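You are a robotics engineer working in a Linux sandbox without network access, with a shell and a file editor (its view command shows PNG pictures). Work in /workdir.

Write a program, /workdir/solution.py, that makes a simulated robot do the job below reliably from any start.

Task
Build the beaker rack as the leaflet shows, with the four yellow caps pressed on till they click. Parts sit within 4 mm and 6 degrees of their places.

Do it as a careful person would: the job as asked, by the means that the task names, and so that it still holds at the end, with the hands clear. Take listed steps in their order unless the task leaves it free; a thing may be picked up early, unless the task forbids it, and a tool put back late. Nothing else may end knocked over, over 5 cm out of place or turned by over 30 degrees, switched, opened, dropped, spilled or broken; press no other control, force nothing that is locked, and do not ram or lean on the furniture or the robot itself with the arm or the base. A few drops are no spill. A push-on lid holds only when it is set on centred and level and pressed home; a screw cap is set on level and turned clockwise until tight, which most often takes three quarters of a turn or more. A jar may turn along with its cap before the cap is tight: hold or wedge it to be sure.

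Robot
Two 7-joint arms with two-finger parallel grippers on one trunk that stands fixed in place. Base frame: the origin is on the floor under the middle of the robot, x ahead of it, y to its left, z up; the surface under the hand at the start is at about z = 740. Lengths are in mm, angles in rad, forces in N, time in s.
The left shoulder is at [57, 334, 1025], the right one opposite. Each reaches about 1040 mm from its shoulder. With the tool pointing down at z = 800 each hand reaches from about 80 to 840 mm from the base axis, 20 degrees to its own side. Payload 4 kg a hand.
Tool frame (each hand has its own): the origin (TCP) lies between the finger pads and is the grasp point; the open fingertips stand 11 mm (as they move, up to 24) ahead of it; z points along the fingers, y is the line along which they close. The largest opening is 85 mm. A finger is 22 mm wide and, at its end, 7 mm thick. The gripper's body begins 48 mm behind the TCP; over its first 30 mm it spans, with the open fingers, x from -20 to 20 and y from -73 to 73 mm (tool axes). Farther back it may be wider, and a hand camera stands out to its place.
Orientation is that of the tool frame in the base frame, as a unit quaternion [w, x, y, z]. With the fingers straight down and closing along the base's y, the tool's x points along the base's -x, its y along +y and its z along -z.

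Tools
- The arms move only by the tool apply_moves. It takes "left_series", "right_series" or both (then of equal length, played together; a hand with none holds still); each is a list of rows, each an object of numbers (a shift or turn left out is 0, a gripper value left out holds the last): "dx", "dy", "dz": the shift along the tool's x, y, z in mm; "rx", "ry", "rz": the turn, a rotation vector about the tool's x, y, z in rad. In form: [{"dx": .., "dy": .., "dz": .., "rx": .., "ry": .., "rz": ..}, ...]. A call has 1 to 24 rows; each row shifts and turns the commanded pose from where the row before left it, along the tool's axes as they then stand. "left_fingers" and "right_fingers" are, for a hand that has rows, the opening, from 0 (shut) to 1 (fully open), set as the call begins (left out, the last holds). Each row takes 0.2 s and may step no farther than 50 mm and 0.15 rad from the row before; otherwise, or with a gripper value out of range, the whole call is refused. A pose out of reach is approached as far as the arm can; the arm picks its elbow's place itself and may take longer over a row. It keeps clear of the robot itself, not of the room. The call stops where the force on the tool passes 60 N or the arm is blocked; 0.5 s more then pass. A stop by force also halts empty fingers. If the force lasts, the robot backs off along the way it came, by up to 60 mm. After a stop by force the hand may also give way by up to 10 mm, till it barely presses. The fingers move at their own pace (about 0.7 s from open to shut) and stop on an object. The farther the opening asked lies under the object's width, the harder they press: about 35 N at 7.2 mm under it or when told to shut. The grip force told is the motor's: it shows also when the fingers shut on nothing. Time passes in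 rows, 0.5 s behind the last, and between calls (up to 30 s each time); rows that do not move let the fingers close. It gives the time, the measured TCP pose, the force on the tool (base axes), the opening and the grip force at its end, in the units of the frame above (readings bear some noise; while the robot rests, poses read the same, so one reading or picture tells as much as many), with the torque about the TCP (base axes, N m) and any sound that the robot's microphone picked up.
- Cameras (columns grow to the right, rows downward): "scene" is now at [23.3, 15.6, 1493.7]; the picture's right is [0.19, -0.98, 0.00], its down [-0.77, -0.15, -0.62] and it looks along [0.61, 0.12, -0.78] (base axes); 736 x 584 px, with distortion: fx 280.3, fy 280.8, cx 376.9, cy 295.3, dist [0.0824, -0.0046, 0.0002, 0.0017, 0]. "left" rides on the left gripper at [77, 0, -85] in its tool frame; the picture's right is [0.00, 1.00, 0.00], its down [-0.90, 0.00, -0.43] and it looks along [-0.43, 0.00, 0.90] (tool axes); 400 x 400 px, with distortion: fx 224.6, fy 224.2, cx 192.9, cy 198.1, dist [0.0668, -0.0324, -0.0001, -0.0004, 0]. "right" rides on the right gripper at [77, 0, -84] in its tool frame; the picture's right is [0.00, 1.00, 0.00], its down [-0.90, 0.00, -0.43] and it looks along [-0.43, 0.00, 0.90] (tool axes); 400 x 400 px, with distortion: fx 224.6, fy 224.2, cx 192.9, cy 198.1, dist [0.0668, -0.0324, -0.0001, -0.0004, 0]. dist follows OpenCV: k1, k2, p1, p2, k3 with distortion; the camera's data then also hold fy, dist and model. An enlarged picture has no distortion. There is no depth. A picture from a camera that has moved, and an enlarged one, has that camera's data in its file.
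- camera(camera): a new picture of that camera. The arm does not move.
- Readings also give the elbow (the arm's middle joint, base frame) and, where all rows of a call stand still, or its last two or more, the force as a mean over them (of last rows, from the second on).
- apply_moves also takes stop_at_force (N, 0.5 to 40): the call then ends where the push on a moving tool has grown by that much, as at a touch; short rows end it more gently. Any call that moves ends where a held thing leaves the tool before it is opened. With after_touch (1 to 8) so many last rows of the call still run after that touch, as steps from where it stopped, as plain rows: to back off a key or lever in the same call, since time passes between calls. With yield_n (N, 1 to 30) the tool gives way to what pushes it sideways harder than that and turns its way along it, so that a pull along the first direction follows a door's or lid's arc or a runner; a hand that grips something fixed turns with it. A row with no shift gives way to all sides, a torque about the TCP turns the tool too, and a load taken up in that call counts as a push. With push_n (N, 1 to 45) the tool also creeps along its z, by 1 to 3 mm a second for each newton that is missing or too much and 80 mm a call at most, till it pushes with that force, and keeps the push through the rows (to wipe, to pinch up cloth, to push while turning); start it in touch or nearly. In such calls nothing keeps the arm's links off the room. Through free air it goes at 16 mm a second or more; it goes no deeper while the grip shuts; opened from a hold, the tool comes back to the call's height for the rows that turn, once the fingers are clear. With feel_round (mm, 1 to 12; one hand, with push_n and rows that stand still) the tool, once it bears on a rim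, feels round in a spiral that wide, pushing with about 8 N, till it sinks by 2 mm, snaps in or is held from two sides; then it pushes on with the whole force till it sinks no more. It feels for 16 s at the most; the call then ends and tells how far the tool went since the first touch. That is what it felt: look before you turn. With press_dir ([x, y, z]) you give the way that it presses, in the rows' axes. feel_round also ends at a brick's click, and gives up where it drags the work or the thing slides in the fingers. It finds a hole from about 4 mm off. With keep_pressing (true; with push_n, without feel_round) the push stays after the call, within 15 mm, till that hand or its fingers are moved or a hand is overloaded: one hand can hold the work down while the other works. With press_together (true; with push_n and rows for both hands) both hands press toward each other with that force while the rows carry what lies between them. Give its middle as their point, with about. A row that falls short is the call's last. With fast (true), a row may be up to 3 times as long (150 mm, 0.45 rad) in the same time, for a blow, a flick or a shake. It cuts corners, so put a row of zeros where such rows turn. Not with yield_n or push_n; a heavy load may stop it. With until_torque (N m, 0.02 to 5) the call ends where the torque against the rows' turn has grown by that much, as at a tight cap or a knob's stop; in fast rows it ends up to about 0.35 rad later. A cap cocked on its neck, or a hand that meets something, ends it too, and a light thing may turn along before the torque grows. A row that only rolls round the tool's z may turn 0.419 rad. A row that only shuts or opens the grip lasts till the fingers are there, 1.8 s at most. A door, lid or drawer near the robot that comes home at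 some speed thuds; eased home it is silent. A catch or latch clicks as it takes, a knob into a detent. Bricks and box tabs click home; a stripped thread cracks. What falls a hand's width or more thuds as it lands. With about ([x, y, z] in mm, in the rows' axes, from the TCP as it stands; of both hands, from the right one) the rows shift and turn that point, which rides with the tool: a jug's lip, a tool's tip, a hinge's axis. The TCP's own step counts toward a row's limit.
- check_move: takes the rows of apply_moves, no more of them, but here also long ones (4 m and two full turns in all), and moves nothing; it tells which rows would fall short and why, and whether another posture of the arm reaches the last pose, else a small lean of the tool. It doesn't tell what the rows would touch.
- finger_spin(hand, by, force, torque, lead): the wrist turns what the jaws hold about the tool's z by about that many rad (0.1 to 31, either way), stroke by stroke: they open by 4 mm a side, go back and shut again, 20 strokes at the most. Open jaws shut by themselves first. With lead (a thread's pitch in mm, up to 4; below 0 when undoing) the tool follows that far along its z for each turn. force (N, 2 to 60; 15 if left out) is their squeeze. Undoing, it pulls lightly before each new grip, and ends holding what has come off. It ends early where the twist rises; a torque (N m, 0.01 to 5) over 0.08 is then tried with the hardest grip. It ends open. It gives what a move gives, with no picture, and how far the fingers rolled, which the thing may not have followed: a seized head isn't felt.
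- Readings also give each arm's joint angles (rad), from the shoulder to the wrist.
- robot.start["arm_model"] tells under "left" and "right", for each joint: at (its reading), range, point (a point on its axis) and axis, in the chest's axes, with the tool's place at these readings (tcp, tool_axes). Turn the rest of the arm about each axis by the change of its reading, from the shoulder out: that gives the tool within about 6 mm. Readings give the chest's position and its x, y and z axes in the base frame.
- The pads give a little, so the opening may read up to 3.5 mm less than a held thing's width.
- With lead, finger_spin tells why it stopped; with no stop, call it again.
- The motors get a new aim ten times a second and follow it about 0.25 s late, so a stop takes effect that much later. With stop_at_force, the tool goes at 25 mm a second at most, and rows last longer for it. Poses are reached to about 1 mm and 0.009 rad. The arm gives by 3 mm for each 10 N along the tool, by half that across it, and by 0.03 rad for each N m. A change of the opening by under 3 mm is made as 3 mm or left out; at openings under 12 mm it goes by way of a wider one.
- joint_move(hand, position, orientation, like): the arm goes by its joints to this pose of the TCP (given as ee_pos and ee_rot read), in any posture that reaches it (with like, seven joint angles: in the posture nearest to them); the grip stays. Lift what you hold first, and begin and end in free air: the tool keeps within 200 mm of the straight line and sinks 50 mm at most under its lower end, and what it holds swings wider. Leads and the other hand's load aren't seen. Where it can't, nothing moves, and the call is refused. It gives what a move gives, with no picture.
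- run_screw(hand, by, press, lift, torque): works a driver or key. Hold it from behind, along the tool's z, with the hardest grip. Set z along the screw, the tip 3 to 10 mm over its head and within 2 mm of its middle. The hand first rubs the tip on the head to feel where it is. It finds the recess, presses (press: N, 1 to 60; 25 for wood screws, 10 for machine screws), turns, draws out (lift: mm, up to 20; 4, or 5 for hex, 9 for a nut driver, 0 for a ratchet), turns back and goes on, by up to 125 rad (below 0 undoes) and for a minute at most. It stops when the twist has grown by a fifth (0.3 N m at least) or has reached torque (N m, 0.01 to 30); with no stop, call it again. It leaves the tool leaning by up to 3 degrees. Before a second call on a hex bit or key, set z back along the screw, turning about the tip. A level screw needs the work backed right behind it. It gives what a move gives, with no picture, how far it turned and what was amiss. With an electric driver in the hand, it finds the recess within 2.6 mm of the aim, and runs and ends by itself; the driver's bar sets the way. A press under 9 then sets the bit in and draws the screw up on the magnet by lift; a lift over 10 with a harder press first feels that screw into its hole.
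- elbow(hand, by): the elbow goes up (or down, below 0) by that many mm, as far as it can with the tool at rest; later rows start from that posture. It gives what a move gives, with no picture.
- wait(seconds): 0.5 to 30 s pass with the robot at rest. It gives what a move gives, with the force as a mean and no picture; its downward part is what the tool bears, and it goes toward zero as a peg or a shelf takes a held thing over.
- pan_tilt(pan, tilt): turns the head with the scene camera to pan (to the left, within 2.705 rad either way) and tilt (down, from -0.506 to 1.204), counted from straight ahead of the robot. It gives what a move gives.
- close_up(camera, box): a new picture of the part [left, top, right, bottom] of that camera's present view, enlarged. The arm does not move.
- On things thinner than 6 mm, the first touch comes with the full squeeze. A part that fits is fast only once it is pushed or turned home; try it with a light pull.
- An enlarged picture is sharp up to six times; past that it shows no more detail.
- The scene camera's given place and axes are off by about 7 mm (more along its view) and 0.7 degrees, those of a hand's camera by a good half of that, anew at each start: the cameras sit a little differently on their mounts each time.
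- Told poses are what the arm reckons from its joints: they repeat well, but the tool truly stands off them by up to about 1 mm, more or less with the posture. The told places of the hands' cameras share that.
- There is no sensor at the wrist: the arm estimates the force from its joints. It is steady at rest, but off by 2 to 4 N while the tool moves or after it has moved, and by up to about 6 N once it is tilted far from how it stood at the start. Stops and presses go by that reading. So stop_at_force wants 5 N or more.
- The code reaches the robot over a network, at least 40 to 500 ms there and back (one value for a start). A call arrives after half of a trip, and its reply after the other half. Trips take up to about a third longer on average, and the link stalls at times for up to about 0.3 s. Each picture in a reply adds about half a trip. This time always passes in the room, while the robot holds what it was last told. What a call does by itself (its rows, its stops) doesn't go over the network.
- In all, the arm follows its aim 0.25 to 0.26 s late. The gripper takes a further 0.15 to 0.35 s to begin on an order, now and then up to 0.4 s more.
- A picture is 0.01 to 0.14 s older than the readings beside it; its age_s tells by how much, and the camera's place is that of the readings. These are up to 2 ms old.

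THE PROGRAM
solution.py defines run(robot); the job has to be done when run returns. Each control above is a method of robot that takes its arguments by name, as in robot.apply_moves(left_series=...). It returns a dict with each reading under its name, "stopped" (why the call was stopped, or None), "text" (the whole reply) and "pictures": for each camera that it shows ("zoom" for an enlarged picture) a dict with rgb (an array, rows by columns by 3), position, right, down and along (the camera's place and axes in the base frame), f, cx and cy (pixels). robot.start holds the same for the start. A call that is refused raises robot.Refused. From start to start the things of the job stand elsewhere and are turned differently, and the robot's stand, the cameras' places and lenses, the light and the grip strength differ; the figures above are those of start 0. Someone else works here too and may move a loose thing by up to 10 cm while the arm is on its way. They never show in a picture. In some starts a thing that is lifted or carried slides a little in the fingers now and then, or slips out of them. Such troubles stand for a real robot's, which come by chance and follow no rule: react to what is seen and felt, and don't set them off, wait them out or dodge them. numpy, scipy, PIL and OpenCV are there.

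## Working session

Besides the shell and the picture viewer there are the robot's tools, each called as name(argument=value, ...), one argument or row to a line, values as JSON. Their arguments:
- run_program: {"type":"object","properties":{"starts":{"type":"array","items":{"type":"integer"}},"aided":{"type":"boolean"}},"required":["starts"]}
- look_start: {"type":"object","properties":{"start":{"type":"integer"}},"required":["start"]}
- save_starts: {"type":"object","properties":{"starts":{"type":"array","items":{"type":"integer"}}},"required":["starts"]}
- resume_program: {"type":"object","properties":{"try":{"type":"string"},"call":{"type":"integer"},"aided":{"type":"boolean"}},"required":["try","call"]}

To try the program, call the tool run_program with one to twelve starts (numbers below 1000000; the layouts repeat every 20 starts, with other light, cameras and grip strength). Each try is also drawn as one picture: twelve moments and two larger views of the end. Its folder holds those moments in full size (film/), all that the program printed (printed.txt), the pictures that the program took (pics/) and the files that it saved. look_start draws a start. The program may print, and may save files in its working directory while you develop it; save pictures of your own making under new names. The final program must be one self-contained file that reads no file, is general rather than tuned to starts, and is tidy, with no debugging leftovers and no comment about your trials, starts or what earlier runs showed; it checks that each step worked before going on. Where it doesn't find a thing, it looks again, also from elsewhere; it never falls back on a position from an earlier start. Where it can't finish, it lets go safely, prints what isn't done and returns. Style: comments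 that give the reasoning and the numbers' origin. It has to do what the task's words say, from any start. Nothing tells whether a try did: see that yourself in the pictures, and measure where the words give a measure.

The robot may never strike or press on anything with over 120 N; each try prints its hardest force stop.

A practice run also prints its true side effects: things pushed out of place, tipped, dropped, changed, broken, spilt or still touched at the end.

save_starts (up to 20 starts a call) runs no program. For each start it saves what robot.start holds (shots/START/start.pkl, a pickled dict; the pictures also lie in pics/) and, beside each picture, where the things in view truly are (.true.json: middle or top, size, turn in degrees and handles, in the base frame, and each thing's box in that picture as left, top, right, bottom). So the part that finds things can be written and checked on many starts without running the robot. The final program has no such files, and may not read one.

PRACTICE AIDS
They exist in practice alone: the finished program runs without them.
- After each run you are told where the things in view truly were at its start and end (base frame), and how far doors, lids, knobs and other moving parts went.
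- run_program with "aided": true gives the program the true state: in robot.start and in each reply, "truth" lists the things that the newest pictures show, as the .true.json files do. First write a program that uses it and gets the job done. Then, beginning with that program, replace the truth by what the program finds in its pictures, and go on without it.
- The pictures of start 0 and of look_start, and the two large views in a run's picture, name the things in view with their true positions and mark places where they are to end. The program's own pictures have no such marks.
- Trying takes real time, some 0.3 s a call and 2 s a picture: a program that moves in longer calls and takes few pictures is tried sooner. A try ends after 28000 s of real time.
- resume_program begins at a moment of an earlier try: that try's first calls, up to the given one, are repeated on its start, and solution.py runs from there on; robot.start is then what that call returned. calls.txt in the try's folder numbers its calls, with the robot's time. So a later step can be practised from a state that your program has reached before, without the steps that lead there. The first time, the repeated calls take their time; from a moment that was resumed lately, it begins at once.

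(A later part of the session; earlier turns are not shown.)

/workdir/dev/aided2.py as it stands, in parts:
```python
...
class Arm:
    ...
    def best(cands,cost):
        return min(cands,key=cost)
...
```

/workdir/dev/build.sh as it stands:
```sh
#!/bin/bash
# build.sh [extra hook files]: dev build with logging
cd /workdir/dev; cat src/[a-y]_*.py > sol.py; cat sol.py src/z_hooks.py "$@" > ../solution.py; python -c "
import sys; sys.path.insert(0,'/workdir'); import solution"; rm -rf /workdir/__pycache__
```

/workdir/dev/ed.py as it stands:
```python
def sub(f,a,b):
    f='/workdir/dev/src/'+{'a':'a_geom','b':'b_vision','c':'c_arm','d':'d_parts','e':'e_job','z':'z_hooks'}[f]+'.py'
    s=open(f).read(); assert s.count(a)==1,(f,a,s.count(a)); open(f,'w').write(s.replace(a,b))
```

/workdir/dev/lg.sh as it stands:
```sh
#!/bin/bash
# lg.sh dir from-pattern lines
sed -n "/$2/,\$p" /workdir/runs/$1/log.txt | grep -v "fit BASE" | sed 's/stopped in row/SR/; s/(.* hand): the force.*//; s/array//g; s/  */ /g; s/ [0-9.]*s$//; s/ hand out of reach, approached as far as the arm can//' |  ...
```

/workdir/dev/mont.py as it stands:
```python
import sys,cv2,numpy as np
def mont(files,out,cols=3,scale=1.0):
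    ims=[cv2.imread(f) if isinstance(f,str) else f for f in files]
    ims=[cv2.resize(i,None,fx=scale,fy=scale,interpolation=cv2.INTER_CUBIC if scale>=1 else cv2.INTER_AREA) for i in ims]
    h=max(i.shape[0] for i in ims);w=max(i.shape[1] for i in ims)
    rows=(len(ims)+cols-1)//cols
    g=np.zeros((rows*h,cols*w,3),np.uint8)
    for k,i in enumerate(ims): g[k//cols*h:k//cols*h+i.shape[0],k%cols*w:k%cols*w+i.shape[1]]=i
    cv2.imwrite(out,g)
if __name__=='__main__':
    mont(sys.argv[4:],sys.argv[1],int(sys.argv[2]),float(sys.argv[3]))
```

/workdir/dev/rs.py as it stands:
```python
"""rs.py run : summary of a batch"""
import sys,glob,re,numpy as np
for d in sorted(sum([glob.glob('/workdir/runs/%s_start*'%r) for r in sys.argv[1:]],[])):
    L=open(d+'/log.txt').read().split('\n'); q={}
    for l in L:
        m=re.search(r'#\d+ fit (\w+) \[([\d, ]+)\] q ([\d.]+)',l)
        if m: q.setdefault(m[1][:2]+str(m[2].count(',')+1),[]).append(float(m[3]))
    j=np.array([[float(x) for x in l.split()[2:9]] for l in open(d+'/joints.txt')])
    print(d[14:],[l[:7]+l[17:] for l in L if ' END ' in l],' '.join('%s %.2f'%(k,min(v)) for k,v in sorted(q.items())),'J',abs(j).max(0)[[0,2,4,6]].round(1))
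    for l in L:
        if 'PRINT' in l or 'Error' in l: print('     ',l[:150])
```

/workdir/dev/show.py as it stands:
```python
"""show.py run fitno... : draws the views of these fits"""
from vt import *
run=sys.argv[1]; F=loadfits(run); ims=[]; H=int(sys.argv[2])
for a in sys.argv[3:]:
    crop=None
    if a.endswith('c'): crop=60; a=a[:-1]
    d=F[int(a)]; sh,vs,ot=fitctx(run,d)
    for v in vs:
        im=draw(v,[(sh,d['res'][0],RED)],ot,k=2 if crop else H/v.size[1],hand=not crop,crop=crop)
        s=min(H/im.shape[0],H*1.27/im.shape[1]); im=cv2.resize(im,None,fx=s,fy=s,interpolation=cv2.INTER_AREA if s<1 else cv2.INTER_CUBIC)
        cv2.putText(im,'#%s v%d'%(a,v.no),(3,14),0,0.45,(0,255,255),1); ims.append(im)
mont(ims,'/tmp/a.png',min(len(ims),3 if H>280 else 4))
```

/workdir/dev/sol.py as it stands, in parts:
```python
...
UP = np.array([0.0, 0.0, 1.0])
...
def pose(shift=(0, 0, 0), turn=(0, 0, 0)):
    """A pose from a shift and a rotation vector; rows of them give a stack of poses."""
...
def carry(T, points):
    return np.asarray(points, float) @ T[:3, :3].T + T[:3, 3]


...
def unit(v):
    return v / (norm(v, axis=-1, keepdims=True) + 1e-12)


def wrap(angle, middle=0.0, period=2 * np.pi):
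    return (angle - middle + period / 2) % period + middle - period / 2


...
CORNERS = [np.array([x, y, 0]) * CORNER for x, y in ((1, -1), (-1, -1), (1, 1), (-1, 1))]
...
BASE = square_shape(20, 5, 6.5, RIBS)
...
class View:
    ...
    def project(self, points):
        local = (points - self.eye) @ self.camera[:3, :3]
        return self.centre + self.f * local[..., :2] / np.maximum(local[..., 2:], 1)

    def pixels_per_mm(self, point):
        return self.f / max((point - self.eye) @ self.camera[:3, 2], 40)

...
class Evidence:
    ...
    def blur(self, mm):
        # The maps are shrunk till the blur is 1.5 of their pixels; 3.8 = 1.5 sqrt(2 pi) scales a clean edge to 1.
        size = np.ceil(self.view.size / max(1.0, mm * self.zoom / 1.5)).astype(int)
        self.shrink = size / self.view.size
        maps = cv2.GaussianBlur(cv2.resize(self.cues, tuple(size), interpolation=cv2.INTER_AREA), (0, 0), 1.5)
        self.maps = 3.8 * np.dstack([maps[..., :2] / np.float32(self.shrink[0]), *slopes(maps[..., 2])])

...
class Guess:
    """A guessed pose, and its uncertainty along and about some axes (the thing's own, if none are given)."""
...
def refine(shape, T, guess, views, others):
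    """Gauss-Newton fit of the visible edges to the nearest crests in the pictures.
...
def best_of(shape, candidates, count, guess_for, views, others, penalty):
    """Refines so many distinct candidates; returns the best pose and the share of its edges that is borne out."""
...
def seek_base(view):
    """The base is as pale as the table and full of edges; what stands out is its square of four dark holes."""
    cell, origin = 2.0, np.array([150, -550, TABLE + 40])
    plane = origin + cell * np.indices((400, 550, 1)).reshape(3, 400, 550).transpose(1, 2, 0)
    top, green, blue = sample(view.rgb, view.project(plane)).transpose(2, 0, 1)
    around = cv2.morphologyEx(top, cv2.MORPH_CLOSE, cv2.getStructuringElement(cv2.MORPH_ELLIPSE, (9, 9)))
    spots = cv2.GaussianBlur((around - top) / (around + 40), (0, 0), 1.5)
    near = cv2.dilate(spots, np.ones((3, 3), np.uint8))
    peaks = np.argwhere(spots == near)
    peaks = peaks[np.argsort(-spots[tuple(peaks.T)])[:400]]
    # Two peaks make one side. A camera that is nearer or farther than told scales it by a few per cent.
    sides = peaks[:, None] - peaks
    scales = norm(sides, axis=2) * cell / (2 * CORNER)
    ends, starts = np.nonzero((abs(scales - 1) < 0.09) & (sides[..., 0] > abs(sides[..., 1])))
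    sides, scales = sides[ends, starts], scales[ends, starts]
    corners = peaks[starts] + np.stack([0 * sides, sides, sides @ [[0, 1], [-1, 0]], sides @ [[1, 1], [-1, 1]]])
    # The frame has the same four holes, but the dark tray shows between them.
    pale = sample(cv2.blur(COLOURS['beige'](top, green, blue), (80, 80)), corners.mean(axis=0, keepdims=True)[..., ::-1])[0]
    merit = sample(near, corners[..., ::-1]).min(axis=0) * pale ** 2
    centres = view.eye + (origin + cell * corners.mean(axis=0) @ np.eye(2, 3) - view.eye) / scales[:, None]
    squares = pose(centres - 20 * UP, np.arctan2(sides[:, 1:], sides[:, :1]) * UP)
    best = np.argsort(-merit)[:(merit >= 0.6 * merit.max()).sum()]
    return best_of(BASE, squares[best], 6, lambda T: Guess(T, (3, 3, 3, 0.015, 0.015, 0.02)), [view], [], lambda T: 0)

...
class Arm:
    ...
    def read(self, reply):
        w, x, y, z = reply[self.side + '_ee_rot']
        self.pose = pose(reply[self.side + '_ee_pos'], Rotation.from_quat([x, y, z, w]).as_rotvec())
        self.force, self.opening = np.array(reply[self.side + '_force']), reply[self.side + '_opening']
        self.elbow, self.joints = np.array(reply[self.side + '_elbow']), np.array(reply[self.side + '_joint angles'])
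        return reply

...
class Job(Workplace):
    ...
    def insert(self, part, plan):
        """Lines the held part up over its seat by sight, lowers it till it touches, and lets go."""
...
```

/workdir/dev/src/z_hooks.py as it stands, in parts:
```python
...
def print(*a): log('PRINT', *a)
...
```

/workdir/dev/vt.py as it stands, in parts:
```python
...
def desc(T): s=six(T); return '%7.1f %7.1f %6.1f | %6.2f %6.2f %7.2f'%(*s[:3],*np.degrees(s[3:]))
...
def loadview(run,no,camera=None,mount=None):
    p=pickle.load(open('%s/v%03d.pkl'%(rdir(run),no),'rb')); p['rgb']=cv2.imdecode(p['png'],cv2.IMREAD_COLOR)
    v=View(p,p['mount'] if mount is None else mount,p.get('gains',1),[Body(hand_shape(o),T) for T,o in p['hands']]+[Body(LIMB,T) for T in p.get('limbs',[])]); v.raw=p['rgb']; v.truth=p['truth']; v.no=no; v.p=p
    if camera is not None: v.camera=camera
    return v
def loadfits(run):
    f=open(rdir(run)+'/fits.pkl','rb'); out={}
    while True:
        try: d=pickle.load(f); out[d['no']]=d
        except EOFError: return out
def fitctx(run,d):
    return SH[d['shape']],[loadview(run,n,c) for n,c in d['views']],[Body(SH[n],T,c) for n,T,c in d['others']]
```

run_program(
  starts=[14],
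  aided=true,
)

```text
start 14: the program ran to its end; ended at 518 s after 325 calls; force stops 0; side effects: none; picture: runs/018_start14/film.png
truly, at the start (base frame, mm): rack base middle [538.0, -62.0, 760.0], turned -89.0 degrees; lower divider middle [521.0, -266.0, 772.0], turned -5.0 degrees; upper divider middle [513.0, -367.0, 772.0], turned -5.0 degrees; lower divider middle [518.0, -300.0, 772.0], turned -5.0 degrees; upper divider middle [510.0, -401.0, 772.0], turned -5.0 degrees; lower divider middle [516.0, -334.0, 772.0], turned -5.0 degrees; upper divider middle [507.0, -435.0, 772.0], turned -5.0 degrees; top frame middle [514.0, 255.0, 754.0], turned -90.0 degrees; corner post middle [549.0, 321.0, 792.0], turned -90.0 degrees; corner post middle [549.0, 277.0, 792.0], turned -90.0 degrees; corner post middle [549.0, 233.0, 792.0], turned -90.0 degrees; corner post middle [549.0, 189.0, 792.0], turned -90.0 degrees; post cap middle [479.0, 321.0, 752.0], turned 90.0 degrees; post cap middle [479.0, 277.0, 752.0], turned 90.0 degrees; post cap middle [479.0, 233.0, 752.0], turned 90.0 degrees; post cap middle [479.0, 189.0, 752.0], turned 90.0 degrees
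truly, at the end (base frame, mm): rack base middle [538.0, -63.0, 760.0], turned -89.0 degrees; lower divider middle [596.0, -61.0, 773.0], turned 91.0 degrees; upper divider middle [537.0, -5.0, 773.0], turned 1.0 degrees; lower divider middle [539.0, -62.0, 773.0], turned 91.0 degrees; upper divider middle [539.0, -62.0, 773.0], turned 1.0 degrees; lower divider middle [481.0, -64.0, 773.0], turned 91.0 degrees; upper divider middle [540.0, -120.0, 773.0], turned 1.0 degrees; top frame middle [539.0, -64.0, 835.0], turned -89.0 degrees; corner post middle [649.0, -169.0, 808.0], turned -103.0 degrees; corner post middle [433.0, -173.0, 808.0], turned -123.0 degrees; corner post middle [644.0, 48.0, 808.0], turned -90.0 degrees; corner post middle [428.0, 43.0, 808.0], turned -99.0 degrees; post cap middle [649.0, -169.0, 854.0], turned 60.0 degrees; post cap middle [433.0, -173.0, 854.0], turned 47.0 degrees; post cap middle [644.0, 48.0, 854.0], turned 89.0 degrees; post cap middle [428.0, 43.0, 854.0], turned 98.0 degrees
```

```bash
cd /workdir/dev; python rs.py 018; grep -A12 "PRINT cap" ../runs/018_start14/log.txt | grep -v "fit BASE" | cut -c1-160 | head -16; cat > /tmp/cfg.py <<'E'

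WHICH=range(6); CHANCE=0.5; SEED=1
E
./build.sh /tmp/cfg.py drop.py
```

```text
018_start14 [' 518.2 calls 325'] BA1 0.30 BA3 0.62 BL1 0.85 BL3 0.72 CA1 0.77 CA3 0.54 CA4 0.56 FR1 0.78 FR3 0.65 GR1 0.85 GR3 0.75 PO1 0.56 PO3 0.63 J [1.3 0.8 1.5 2.1]
       428.5   496 PRINT cap: the fingers missed it
       518.2   566 PRINT The rack is built.
 428.5   496 PRINT cap: the fingers missed it
 428.5   496 CLEAR_HANDS None None call 280
 439.4   502 FIND cap 14 call 285
 454.4   516  #180 seek CAP [288, 290, 292] q 0.74 410.1 176.2 753.0 | 0.1 -0.3 38.2 ERR [ 0.1 -0.8  1. ] yaw 0.0 tilt 0.3/0 3.1s
 454.4   517  #181 fit CAP [288, 290, 292] q 0.74 410.1 176.2 753.0 | 0.1 -0.2 36.5 ERR [ 0.1 -0.8  1. ] yaw 0.0 tilt 0.3/0 0.2s
 454.4   517  #182 fit CAP [288, 290, 292] q 0.63 410.2 176.2 750.4 | -169.9 -58.8 0.1 ERR [ 0.2 -0.8 -1.6] yaw 0.0 tilt 179.8/0 0.2s
 475.7   533  #183 seek CAP [294, 296, 298, 301] q 0.72 410.1 176.4 752.8 | 0.5 -0.3 -64.2 ERR [ 0.1 -0.6  0.8] yaw 0.0 tilt 0.6/0 4.0s
 475.7   533  #184 fit CAP [294, 296, 298, 301] q 0.72 410.1 176.4 752.8 | 0.5 -0.3 -64.2 ERR [ 0.1 -0.6  0.8] yaw 0.0 tilt 0.6/0 0.2s
 475.7   534  #185 fit CAP [294, 296, 298, 301] q 0.56 410.1 176.4 750.7 | -153.5 93.9 0.4 ERR [ 0.1 -0.6 -1.3] yaw 0.0 tilt 179.7/0 0.2s
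 475.7   534 PLAN ('0.26', 'left', (22, 40), 'pick', array([406. , 179. , 771.5]), 'yaw -34', array([ 21., -13., -97.]), 'place yaw -49', array([ 16., -19., -97
 475.7   534 TAKE cap 14 call 301
 486.0   539  #186 fit CAP [303] q 0.77 409.9 176.7 752.8 | 0.5 -0.3 -64.2 ERR [-0.1 -0.3  0.8] yaw 0.0 tilt 0.6/0 0.0s
 489.4   541   call 305 left [406.4, 179.0, 771.9] F [-0.2, 1.8, -0.5] 40.4  
```

run_program(
  starts=[13],
  aided=true,
)

```text
start 13: the program ran to its end; ended at 1291 s after 556 calls; force stops 0; side effects: none; picture: runs/019_start13/film.png
truly, at the start (base frame, mm): rack base middle [577.0, -44.0, 760.0], turned 97.0 degrees; lower divider middle [594.0, -261.0, 772.0], turned -1.0 degrees; upper divider middle [592.0, -363.0, 772.0], turned -1.0 degrees; lower divider middle [593.0, -295.0, 772.0], turned -1.0 degrees; upper divider middle [591.0, -397.0, 772.0], turned -1.0 degrees; lower divider middle [592.0, -329.0, 772.0], turned -1.0 degrees; upper divider middle [591.0, -431.0, 772.0], turned -1.0 degrees; top frame middle [563.0, 255.0, 754.0], turned -88.0 degrees; corner post middle [596.0, 322.0, 792.0], turned -88.0 degrees; corner post middle [598.0, 278.0, 792.0], turned -88.0 degrees; corner post middle [599.0, 234.0, 792.0], turned -88.0 degrees; corner post middle [600.0, 190.0, 792.0], turned -88.0 degrees; post cap middle [526.0, 320.0, 752.0], turned 92.0 degrees; post cap middle [528.0, 276.0, 752.0], turned 92.0 degrees; post cap middle [529.0, 232.0, 752.0], turned 92.0 degrees; post cap middle [530.0, 188.0, 752.0], turned 92.0 degrees
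truly, at the end (base frame, mm): rack base middle [577.0, -44.0, 760.0], turned 97.0 degrees; lower divider middle [635.0, -37.0, 773.0], turned -83.0 degrees; upper divider middle [570.0, 12.0, 773.0], turned 7.0 degrees; lower divider middle [578.0, -44.0, 773.0], turned -83.0 degrees; upper divider middle [578.0, -44.0, 773.0], turned 7.0 degrees; lower divider middle [521.0, -51.0, 773.0], turned 97.0 degrees; upper divider middle [593.0, -191.0, 751.0], turned 7.0 degrees; top frame middle [579.0, -44.0, 835.0], turned -83.0 degrees; corner post middle [698.0, -138.0, 808.0], turned -117.0 degrees; corner post middle [484.0, -165.0, 808.0], turned -117.0 degrees; corner post middle [672.0, 76.0, 808.0], turned -88.0 degrees; corner post middle [457.0, 50.0, 808.0], turned -103.0 degrees; post cap middle [698.0, -138.0, 854.0], turned 64.0 degrees; post cap middle [484.0, -165.0, 854.0], turned 48.0 degrees; post cap middle [672.0, 76.0, 855.0], turned 91.0 degrees; post cap middle [457.0, 50.0, 854.0], turned 77.0 degrees
```

```bash
cd /workdir/dev; python rs.py 019 | cut -c1-200; ./lg.sh 019_start13 "STAGED" 400 170 | grep -E "STAGED|FOUND|PLAN|PRINT|HAND|LAY|GAVE|seek" | head -50
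```

```text
019_start13 ['1290.7 calls 556'] BA1 0.34 BA3 0.51 BL1 0.69 BL3 0.44 BL4 0.49 CA1 0.76 CA3 0.50 FR1 0.77 FR3 0.63 GR1 0.69 GR2 0.57 GR3 0.60 GR4 0.57 PO1 0.63 PO3 0.53 J [1.2 1.  2.6 1.6]
        58.3    38 PRINT base: the cameras disagree about the base
       117.5    76 PRINT base: the cameras disagree about the base
       199.8   132 PRINT grey divider: staged drop
       341.6   250 PRINT grey divider: staged drop
       515.1   412 PRINT blue divider: staged drop
       625.8   497 PRINT blue divider: staged drop
       731.5   587 PRINT blue divider: staged drop
       790.6   646 PRINT blue divider: there is no way to take it
       854.0   704 PRINT blue divider: there is no way to take it
       916.4   758 PRINT blue divider: there is no way to take it
       979.3   816 PRINT blue divider: there is no way to take it
      1290.7  1127 PRINT The rack is built.
132 STAGED DROP 0 8 20 [ 608.8 -172.1 859.7]
132 PRINT grey divider: staged drop
132 CLEAR_HANDS None None call 70
156 #126 seek GREY [79, 81, 84] q 0.83 600.0 -195.0 774.7 | 44.4 -90.6 -113.3 ERR [ 1. 1. -0.3] yaw 0.5 tilt 80.3/80
177 #129 seek GREY [87, 89, 91, 93] q 0.77 599.6 -195.0 775.2 | 44.5 -90.5 -113.3 ERR [0.6 1. 0.2] yaw 0.5 tilt 80.3/80
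177 FOUND 599.6 -195.0 775.2 | 44.5 -90.5 -113.4 ERR [0.6 1. 0.2] yaw 0.5 tilt 80.3/80
177 PLAN None
177 HAND_OVER grey divider 0 call 93
177 PLAN ('0.03', 'right', (56, 70), 'pick', ([ 578.3, -217.8, 781.7]), 'yaw 44', ([ -3., 21., -98.]), 'place yaw 17', ([-21., 68., -71.]))
177 PLAN None
192 PLAN ('0.38', 'left', (4, 18), 'pick', ([469. , -57.4, 905.4]), 'yaw 23', ([ 44., -58., -68.]), 'place yaw -83', ([ 3., -25., -97.]))
229 PLAN ('0.07', 'right', (4, 18), 'pick', ([ 591.1, -294.3, 793.9]), 'yaw -1', ([ 25., -1., -97.]), 'place yaw 97', ([ -3., 25., -97.]))
250 STAGED DROP 1 13 22 [ 583. -130.7 881.1]
250 PRINT grey divider: staged drop
250 CLEAR_HANDS None None call 130
278 #145 seek GREY [139, 141, 144] q 0.87 564.0 -76.4 767.4 | 54.6 -83.4 -71.4 ERR [1. 0.6 0.4] yaw 0.2 tilt 91.0/91
302 #148 seek GREY [147, 149, 151, 153] q 0.77 563.9 -76.7 767.7 | 54.9 -83.6 -71.2 ERR [0.9 0.3 0.7] yaw 0.3 tilt 91.4/91
302 FOUND 563.9 -76.7 767.7 | 54.9 -83.6 -71.2 ERR [0.9 0.3 0.7] yaw 0.3 tilt 91.4/91
302 PLAN None
302 HAND_OVER grey divider 1 call 153
302 PLAN ('0.03', 'right', (56, 70), 'pick', ([ 557.1, -103.5, 783.4]), 'yaw 76', ([ -2., -17., -98.]), 'place yaw 17', ([-21., 68., -71.]))
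303 PLAN ('0.05', 'left', (56, 70), 'pick', ([ 557.1, -103.5, 783.4]), 'yaw -104', ([ -2., -17., -98.]), 'place yaw -17', ([-21., -68., -71.]))
322 PLAN ('0.38', 'left', (4, 18), 'pick', ([469.7, -57.4, 905.3]), 'yaw 23', ([ 44., -58., -68.]), 'place yaw -83', ([ 3., -25., -97.]))
360 PLAN ('0.07', 'right', (4, 18), 'pick', ([ 590.5, -328.3, 794. ]), 'yaw -1', ([ 25., -1., -97.]), 'place yaw 97', ([ -3., 25., -97.]))
398 PLAN ('0.43', 'right', (4, 18), 'pick', ([ 619.6, -362.8, 794.2]), 'yaw -1', ([ 15., -0., -99.]), 'place yaw 7', ([ 15., 2., -99.]))
412 STAGED DROP 3 14 17 [598.9 -13. 871.3]
412 PRINT blue divider: staged drop
412 CLEAR_HANDS None None call 208
433 #175 seek BLUE [217, 219, 221] q 0.74 572.5 0.9 798.1 | 0.1 0.1 -173.0 ERR [ 0.5 -0.1 -1.9] yaw 0.0 tilt 0.1/0
452 #178 seek BLUE [223, 225, 227, 230] q 0.77 572.5 1.0 799.0 | -0.1 0.3 -173.0 ERR [ 0.5 -0. -1. ] yaw 0.0 tilt 0.2/0
453 FOUND 572.5 1.0 799.0 | -0.0 0.3 -173.0 ERR [ 0.5 -0. -1. ] yaw 0.0 tilt 0.2/0
453 PLAN ('0.48', 'left', (4, 18), 'pick', ([599. , 4.1, 821.3]), 'yaw 7', ([ 15., 2., -99.]), 'place yaw 7', ([ 15., 2., -99.]))
482 PLAN ('0.42', 'right', (4, 18), 'pick', ([ 619. , -396.8, 794.3]), 'yaw -1', ([ 15., -0., -99.]), 'place yaw 7', ([ 15., 2., -99.]))
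497 STAGED DROP 4 13 16 [605.5 -70.1 871.3]
497 PRINT blue divider: staged drop
497 CLEAR_HANDS None None call 256
519 #193 seek BLUE [265, 267, 269] q 0.71 581.9 -65.5 796.4 | -0.4 0.7 -173.0 ERR [ 1.9 0.5 -3.6] yaw 0.0 tilt 0.6/0
540 #196 seek BLUE [272, 274, 276, 278] q 0.76 581.2 -65.0 800.5 | 0.0 0.4 -172.9 ERR [1.2 1. 0.5] yaw 0.1 tilt 0.3/0
541 FOUND 581.2 -65.0 800.5 | 0.0 0.4 -172.9 ERR [1.2 1. 0.5] yaw 0.1 tilt 0.3/0
541 PLAN ('0.44', 'right', (4, 18), 'pick', ([607.6, -61.8, 822.8]), 'yaw 7', ([ 15., 2., -99.]), 'place yaw 7', ([ 15., 2., -99.]))
575 PLAN ('0.41', 'right', (4, 18), 'pick', ([ 618.4, -430.8, 794.3]), 'yaw -1', ([ 15., -0., -99.]), 'place yaw 7', ([ 15., 2., -99.]))
587 STAGED DROP 5 11 16 [ 613.5 -180.7 871.4]
587 PRINT blue divider: staged drop
587 CLEAR_HANDS None None call 303
619 #211 seek BLUE [312, 314, 317] q 0.72 593.6 -190.7 751.0 | 5.7 -99.4 -143.2 ERR [ 0.6 0.3 -0. ] yaw -0.3 tilt 69.5/71
644 #214 seek BLUE [320, 322, 324, 326] q 0.78 593.5 -190.6 751.3 | 5.9 -100.0 -142.8 ERR [0.5 0.4 0.3] yaw -0.2 tilt 70.0/71
644 FOUND 593.5 -190.5 751.3 | 5.9 -100.2 -142.7 ERR [0.5 0.5 0.3] yaw -0.2 tilt 70.1/71
645 PLAN None
645 HAND_OVER blue divider 5 call 326
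645 PLAN None
```

```bash
cd /workdir/dev; sed -n 1,52p ../runs/019_start13/log.txt | cut -c14-130 | grep -v "^ *call" | awk 'NR<=16 || NR>=37'; python show.py 019_start13 330 214c
```

```text
CLEAR_HANDS None None call 0
CALIBRATE None None call 2
 #1 seek_base BASE [3] q 0.66 590.5 -43.2 772.7 | 0.3 -1.0 7.2 ERR [13.5  0.8 12.7] yaw 0.2 tilt 1.0/0 0.1s
 #2 seek_base BASE [4] q 0.47 579.5 -40.6 785.3 | -0.3 0.4 6.7 ERR [ 2.5  3.4 25.3] yaw -0.3 tilt 0.5/0 0.0s
 #3 fit BASE [4] q 0.47 579.2 -40.5 785.6 | -0.3 0.4 6.7 ERR [ 2.2  3.5 25.6] yaw -0.3 tilt 0.5/0 0.2s
 #4 seek_base BASE [7] q 0.62 579.2 -39.9 758.0 | -0.1 0.0 7.2 ERR [ 2.2  4.1 -2. ] yaw 0.2 tilt 0.1/0 0.0s
 #5 fit BASE [7] q 0.62 579.2 -39.9 758.0 | -0.1 0.1 7.2 ERR [ 2.2  4.1 -2. ] yaw 0.2 tilt 0.1/0 0.2s
 #6 seek_base BASE [9] q 0.61 583.2 -43.1 758.7 | 0.3 -0.1 7.4 ERR [ 6.2  0.9 -1.3] yaw 0.4 tilt 0.3/0 0.0s
 #7 fit BASE [9] q 0.60 583.2 -43.1 758.7 | 0.3 -0.1 7.4 ERR [ 6.2  0.9 -1.3] yaw 0.4 tilt 0.3/0 0.1s
 #8 seek_base BASE [11] q 0.60 578.5 -47.0 756.9 | 0.3 0.1 7.3 ERR [ 1.5 -3.  -3.1] yaw 0.3 tilt 0.3/0 0.0s
 #9 fit BASE [11] q 0.60 578.5 -47.0 756.9 | 0.3 0.1 7.3 ERR [ 1.5 -3.  -3.1] yaw 0.3 tilt 0.3/0 0.2s
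 #10 seek_base BASE [15] q 0.62 577.1 -43.1 759.0 | 0.4 0.4 7.1 ERR [ 0.1  0.9 -1. ] yaw 0.1 tilt 0.5/0 0.0s
 #11 fit BASE [15] q 0.62 577.1 -43.1 759.0 | 0.4 0.4 7.1 ERR [ 0.1  0.9 -1. ] yaw 0.1 tilt 0.6/0 0.1s
 #12 seek_base BASE [17] q 0.61 576.7 -44.2 758.8 | 0.1 0.4 6.9 ERR [-0.3 -0.2 -1.2] yaw -0.1 tilt 0.4/0 0.0s
 #13 fit BASE [17] q 0.61 576.7 -44.2 758.9 | 0.1 0.4 6.9 ERR [-0.3 -0.2 -1.1] yaw -0.1 tilt 0.5/0 0.1s
 #14 seek_base BASE [19] q 0.62 577.4 -45.4 759.3 | -0.5 0.0 7.0 ERR [ 0.4 -1.4 -0.7] yaw 0.0 tilt 0.5/0 0.0s
 #35 fit BASE [17] q 0.61 578.0 -43.5 759.9 | 0.2 0.1 6.9 ERR [ 1.   0.5 -0.1] yaw -0.1 tilt 0.2/0 0.2s
 #36 fit BASE [19] q 0.62 577.7 -43.7 760.1 | -0.1 -0.1 6.9 ERR [0.7 0.3 0.1] yaw -0.1 tilt 0.1/0 0.1s
 #37 fit BASE [4] q 0.57 587.2 -46.8 749.2 | 0.4 -1.0 7.3 ERR [ 10.2  -2.8 -10.8] yaw 0.3 tilt 1.1/0 0.2s
 #38 fit BASE [7] q 0.62 578.4 -43.6 760.7 | -0.0 -0.1 6.9 ERR [1.4 0.4 0.7] yaw -0.1 tilt 0.1/0 0.2s
 #39 fit BASE [9] q 0.61 578.7 -43.2 760.2 | 0.3 -0.1 7.0 ERR [1.7 0.8 0.2] yaw 0.0 tilt 0.3/0 0.1s
 #40 fit BASE [11] q 0.60 578.0 -43.1 759.7 | 0.2 0.2 7.0 ERR [ 1.   0.9 -0.3] yaw -0.0 tilt 0.3/0 0.1s
 #41 fit BASE [15] q 0.62 578.2 -44.3 759.8 | 0.1 0.2 7.0 ERR [ 1.2 -0.3 -0.2] yaw -0.0 tilt 0.2/0 0.2s
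 #42 fit BASE [17] q 0.61 578.0 -43.5 759.9 | 0.2 0.1 6.9 ERR [ 1.   0.5 -0.1] yaw -0.1 tilt 0.2/0 0.1s
 #43 fit BASE [19] q 0.62 577.7 -43.7 760.1 | -0.1 -0.1 6.9 ERR [0.7 0.3 0.1] yaw -0.1 tilt 0.1/0 0.1s
PRINT base: the cameras disagree about the base
CLEAR_HANDS None None call 20
CALIBRATE None None call 22
 #44 seek_base BASE [23] q 0.51 574.8 -41.9 765.3 | -0.4 0.6 6.7 ERR [-2.2  2.1  5.3] yaw -0.3 tilt 0.7/0 0.0s
 #45 seek_base BASE [24] q 0.47 578.4 -43.6 759.8 | -0.3 0.1 6.7 ERR [ 1.4  0.4 -0.2] yaw -0.3 tilt 0.3/0 0.1s
 #46 fit BASE [24] q 0.47 578.3 -43.6 759.8 | -0.3 0.1 6.7 ERR [ 1.3  0.4 -0.2] yaw -0.3 tilt 0.3/0 0.2s
 #47 seek_base BASE [27] q 0.61 578.3 -43.7 760.5 | -0.0 -0.0 6.9 ERR [1.3 0.3 0.5] yaw -0.1 tilt 0.0/0 0.0s
```

View /tmp/a.png

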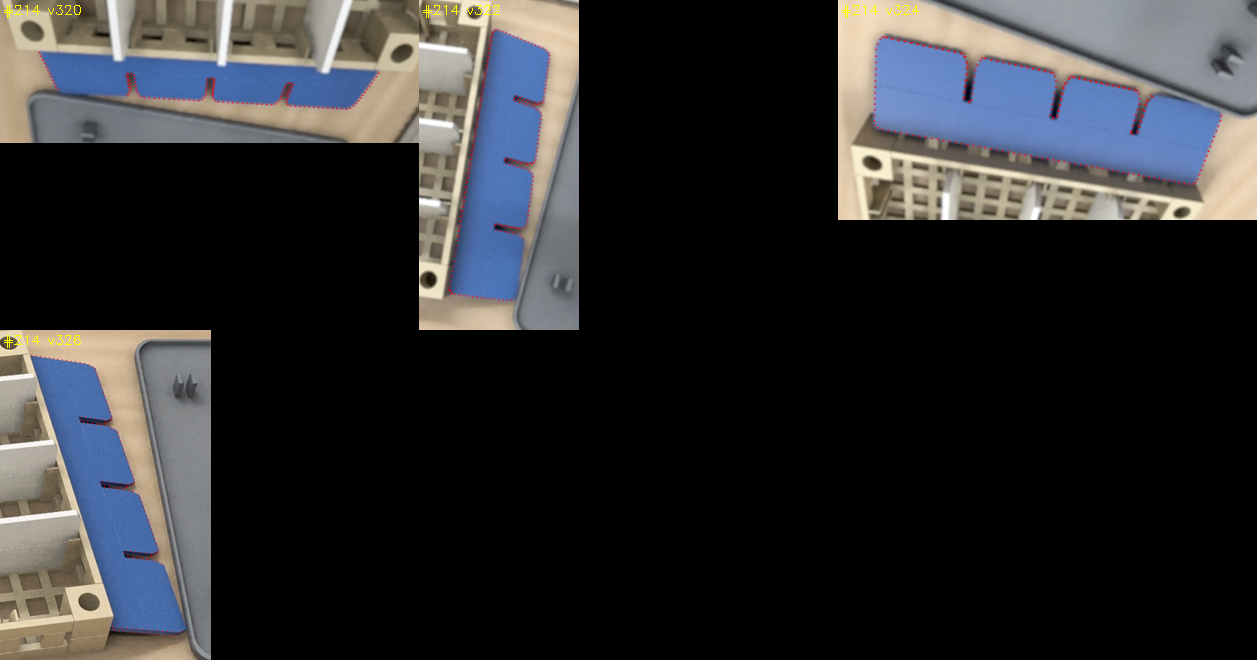

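```bash
cd /workdir/dev; grep -E "BASE \[(4|24|44)\]|MOUNTS" ../runs/019_start13/log.txt | cut -c14-190; python show.py 019_start13 520 3c 37c
```

```text
 #2 seek_base BASE [4] q 0.47 579.5 -40.6 785.3 | -0.3 0.4 6.7 ERR [ 2.5  3.4 25.3] yaw -0.3 tilt 0.5/0 0.0s
 #3 fit BASE [4] q 0.47 579.2 -40.5 785.6 | -0.3 0.4 6.7 ERR [ 2.2  3.5 25.6] yaw -0.3 tilt 0.5/0 0.2s
 #16 fit BASE [4] q 0.47 577.4 -43.4 761.0 | -0.0 0.2 6.9 ERR [0.4 0.6 1. ] yaw -0.1 tilt 0.2/0 0.2s
 #23 fit BASE [4] q 0.47 577.4 -43.4 760.9 | -0.1 0.2 6.9 ERR [0.4 0.6 0.9] yaw -0.1 tilt 0.2/0 0.2s
 #30 fit BASE [4] q 0.47 577.6 -43.4 760.8 | -0.1 0.2 6.9 ERR [0.6 0.6 0.8] yaw -0.1 tilt 0.2/0 0.2s
 #37 fit BASE [4] q 0.57 587.2 -46.8 749.2 | 0.4 -1.0 7.3 ERR [ 10.2  -2.8 -10.8] yaw 0.3 tilt 1.1/0 0.2s
 #45 seek_base BASE [24] q 0.47 578.4 -43.6 759.8 | -0.3 0.1 6.7 ERR [ 1.4  0.4 -0.2] yaw -0.3 tilt 0.3/0 0.1s
 #46 fit BASE [24] q 0.47 578.3 -43.6 759.8 | -0.3 0.1 6.7 ERR [ 1.3  0.4 -0.2] yaw -0.3 tilt 0.3/0 0.2s
 #59 fit BASE [24] q 0.47 577.4 -43.5 760.8 | -0.1 0.2 6.9 ERR [0.4 0.5 0.8] yaw -0.1 tilt 0.2/0 0.2s
 #66 fit BASE [24] q 0.47 577.4 -43.5 760.9 | -0.2 0.2 6.9 ERR [0.4 0.5 0.9] yaw -0.1 tilt 0.3/0 0.2s
 #73 fit BASE [24] q 0.47 577.2 -43.5 761.0 | -0.1 0.2 6.9 ERR [0.2 0.5 1. ] yaw -0.1 tilt 0.3/0 0.2s
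 #80 fit BASE [24] q 0.47 577.2 -43.5 761.0 | -0.1 0.2 7.0 ERR [0.2 0.5 1. ] yaw -0.0 tilt 0.2/0 0.2s
 #88 seek_base BASE [44] q 0.46 578.7 -43.9 759.3 | -0.3 0.0 6.8 ERR [ 1.7  0.1 -0.7] yaw -0.2 tilt 0.3/0 0.0s
 #89 fit BASE [44] q 0.46 578.4 -43.8 759.6 | -0.3 0.1 6.8 ERR [ 1.4  0.2 -0.4] yaw -0.2 tilt 0.3/0 0.1s
 #102 fit BASE [44] q 0.54 588.2 -46.0 750.3 | 0.7 -2.3 7.3 ERR [11.2 -2.  -9.7] yaw 0.3 tilt 2.4/0 0.2s
 #109 fit BASE [44] q 0.69 577.6 -43.8 757.8 | -0.0 1.0 7.3 ERR [ 0.6  0.2 -2.2] yaw 0.3 tilt 1.0/0 0.2s
 #116 fit BASE [44] q 0.69 578.0 -43.6 760.1 | 0.1 -0.0 7.3 ERR [1.  0.4 0.1] yaw 0.3 tilt 0.1/0 0.2s
MOUNTS {'scene': '-1.5 2.2 2.1 | -0.9 0.1 -0.3', 'left': '0.8 0.1 -1.0 | 0.2 -0.3 -0.2', 'right': '-3.0 3.9 -2.3 | 0.1 0.1 0.1'} [array([94., 93., 91.]), array([91., 88., 85.]),
```

View /tmp/a.png

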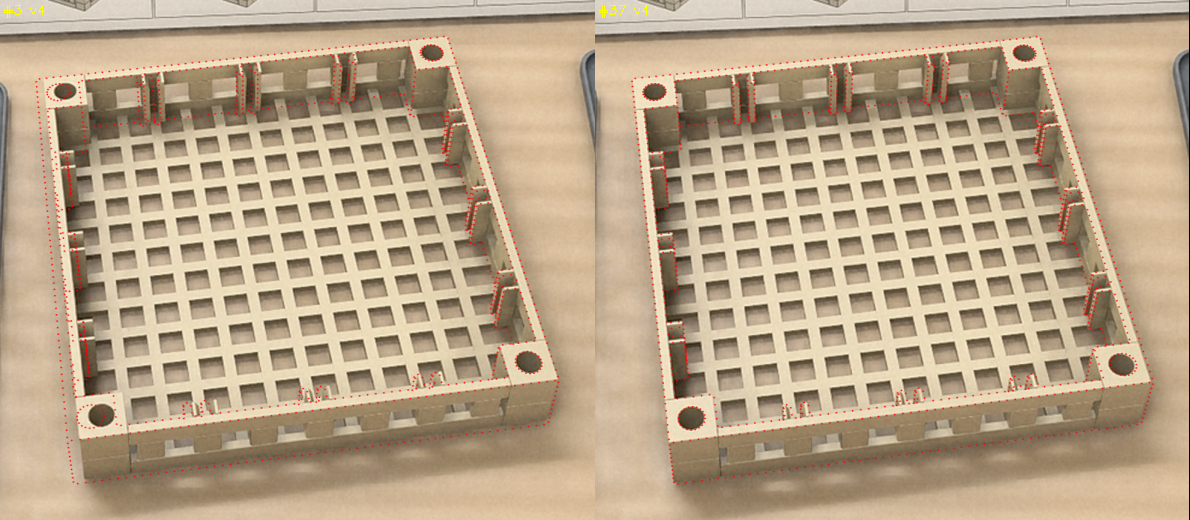

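```bash
cd /workdir/dev; cat > t21.py <<'E'
from vt import *
import sol
F=loadfits('019_start13'); d=F[2]; sh,vs,ot=fitctx('019_start13',d); v=vs[0]
good=F[1]['res'][0]
good,m,s=refine(BASE,good,Guess(good,(3,3,3,.015,.015,.02)),vs,[]); print('good',desc(good),m/(s+0.3*BASE.radius))
ob=sol.best_of
def bo(shape,c,count,gf,views,others,pen):
    print(len(c))
    for T in c[:8]:
        R,m,s=refine(shape,T,gf(T),views,others)
        print(desc(T),'pix %.1f'%abs(v.project(carry(T,CORNERS)+20*UP)-v.project(carry(good,CORNERS)+20*UP)).max(),'->',desc(R),'%.2f'%(m/(s+.3*shape.radius)))
    return ob(shape,c,count,gf,views,others,pen)
sol.best_of=bo
seek_base(v); print(v.pixels_per_mm(good[:3,3]))
E
python t21.py
```

```text
good   590.3   -43.6  772.2 |   0.24  -0.97    7.12 0.6868942290519673
1
  580.8   -40.6  784.2 |   0.00   0.00    6.68 pix 8.4 ->   579.5   -40.6  785.3 |  -0.34   0.39    6.70 0.47
1.517704457940895
```

```bash
cd /workdir/dev; cat > t21.py <<'E'
from vt import *
import sol,inspect
src=inspect.getsource(sol.seek_base)
def variant(*subs):
    s=src
    for a,b in subs:
        assert a in s,a
        s=s.replace(a,b)
    g=dict(sol.__dict__); exec(s,g); return g['seek_base']
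V=dict(old=variant(),
 s2=variant(('(0, 0), 1.5)','(0, 0), 2.2)')),
 s3=variant(('(0, 0), 1.5)','(0, 0), 3)')),
 k11=variant(('(0, 0), 1.5)','(0, 0), 2.2)'),('(9, 9)','(11, 11)')),
 jit=variant(("return best_of(BASE, squares[best], 6,","squares = squares[best[:4]]; squares=np.concatenate([pose(d*unit(squares[:,:3,3]-view.eye)) @ squares for d in (0,12,-12)])\n    return best_of(BASE, squares, 12,")),
)
R={k:[] for k in V}; names=[]
for run in sorted(glob.glob('/workdir/runs/01[5-9]_*')):
    for k,d in loadfits(run).items():
        if d['kind']=='seek_base' and k<20:
            v=loadview(run,d['views'][0][0],d['views'][0][1]); names.append((run[14:],k))
            for n,f in V.items():
                try: R[n].append(f(v)[1])
                except Exception as e: R[n].append(0)
A=np.array(list(R.values())); best=A.max(0); print(len(best),best.min())
for n,a in zip(R,A): print(n,[(names[i],round(a[i],2),round(best[i],2)) for i in np.flatnonzero(a<best-0.04)][:6],(a<best-0.04).sum())
E
timeout 550 python t21.py | sed 's/np.float64//g'
```

```text
Traceback (most recent call last):
  File "/workdir/dev/t21.py", line 18, in <module>
    for k,d in loadfits(run).items():
               ~~~~~~~~^^^^^
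  File "/workdir/dev/vt.py", line 40, in loadfits
    f=open(rdir(run)+'/fits.pkl','rb'); out={}
FileNotFoundError: [Errno 2] No such file or directory: '/workdir/runs/015_start0/fits.pkl'
```

```bash
cd /workdir/dev; sed -i 's/01\[5-9\]/01[6-9]/' t21.py; timeout 550 python t21.py | sed 's/np.float64//g'
```

```text
96 0.5513742123859243
old [(('017_start13', 2), (0.47), (0.55)), (('019_start13', 2), (0.47), (0.55))] 2
s2 [(('017_start13', 2), (0.47), (0.55)), (('019_start13', 2), (0.47), (0.55))] 2
s3 [(('017_start13', 2), (0.47), (0.55)), (('019_start13', 2), (0.47), (0.55))] 2
k11 [(('017_start13', 2), (0.47), (0.55)), (('019_start13', 2), (0.47), (0.55))] 2
jit [] 0
```

```bash
cd /workdir/dev; python - <<'E'
s=open('t21.py').read()
a=s.index("V=dict("); b=s.index("R={k")
s=s[:a]+'''V=dict(old=variant(),
 four=variant(("np.nonzero((abs(scales - 1) < 0.09) & (sides[..., 0] > abs(sides[..., 1])))","np.array(np.nonzero(abs(scales - 1) < 0.09))[:, :30000]"),("np.arctan2(sides[:, 1:], sides[:, :1]) * UP","wrap(np.arctan2(sides[:, 1:], sides[:, :1]), 0, np.pi / 2) * UP"),("squares[best], 6","squares[best], 10"),("sides, scales = sides[ends","N.append(len(ends)); sides, scales = sides[ends")),
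)
'''+s[b:]+"print(max(sol.N))\n"
s=s.replace("src=inspect","sol.N=[]\nsrc=inspect")
open('t21.py','w').write(s)
E
timeout 550 python t21.py | sed 's/np.float64//g'
```

```text
96 0.5968915443020202
old [(('017_start13', 2), (0.47), (0.69)), (('019_start13', 2), (0.47), (0.69))] 2
four [] 0
22376
```

```bash
cd /workdir/dev; cat > /tmp/e1.py <<'E'
import sys; sys.path.insert(0,'/workdir/dev')
from ed import sub
sub('b',"""    ends, starts = np.nonzero((abs(scales - 1) < 0.09) & (sides[..., 0] > abs(sides[..., 1])))
""","""    ends, starts = np.argwhere(abs(scales - 1) < 0.09)[:32000].T        # OpenCV samples no longer rows
""")
sub('b',"""np.arctan2(sides[:, 1:], sides[:, :1]) * UP)""","""wrap(np.arctan2(sides[:, 1:], sides[:, :1]), 0, np.pi / 2) * UP)""")
sub('b',"squares[best], 6,","squares[best], 10,")
E
python /tmp/e1.py; ./build.sh
```

```text
(no output)
```

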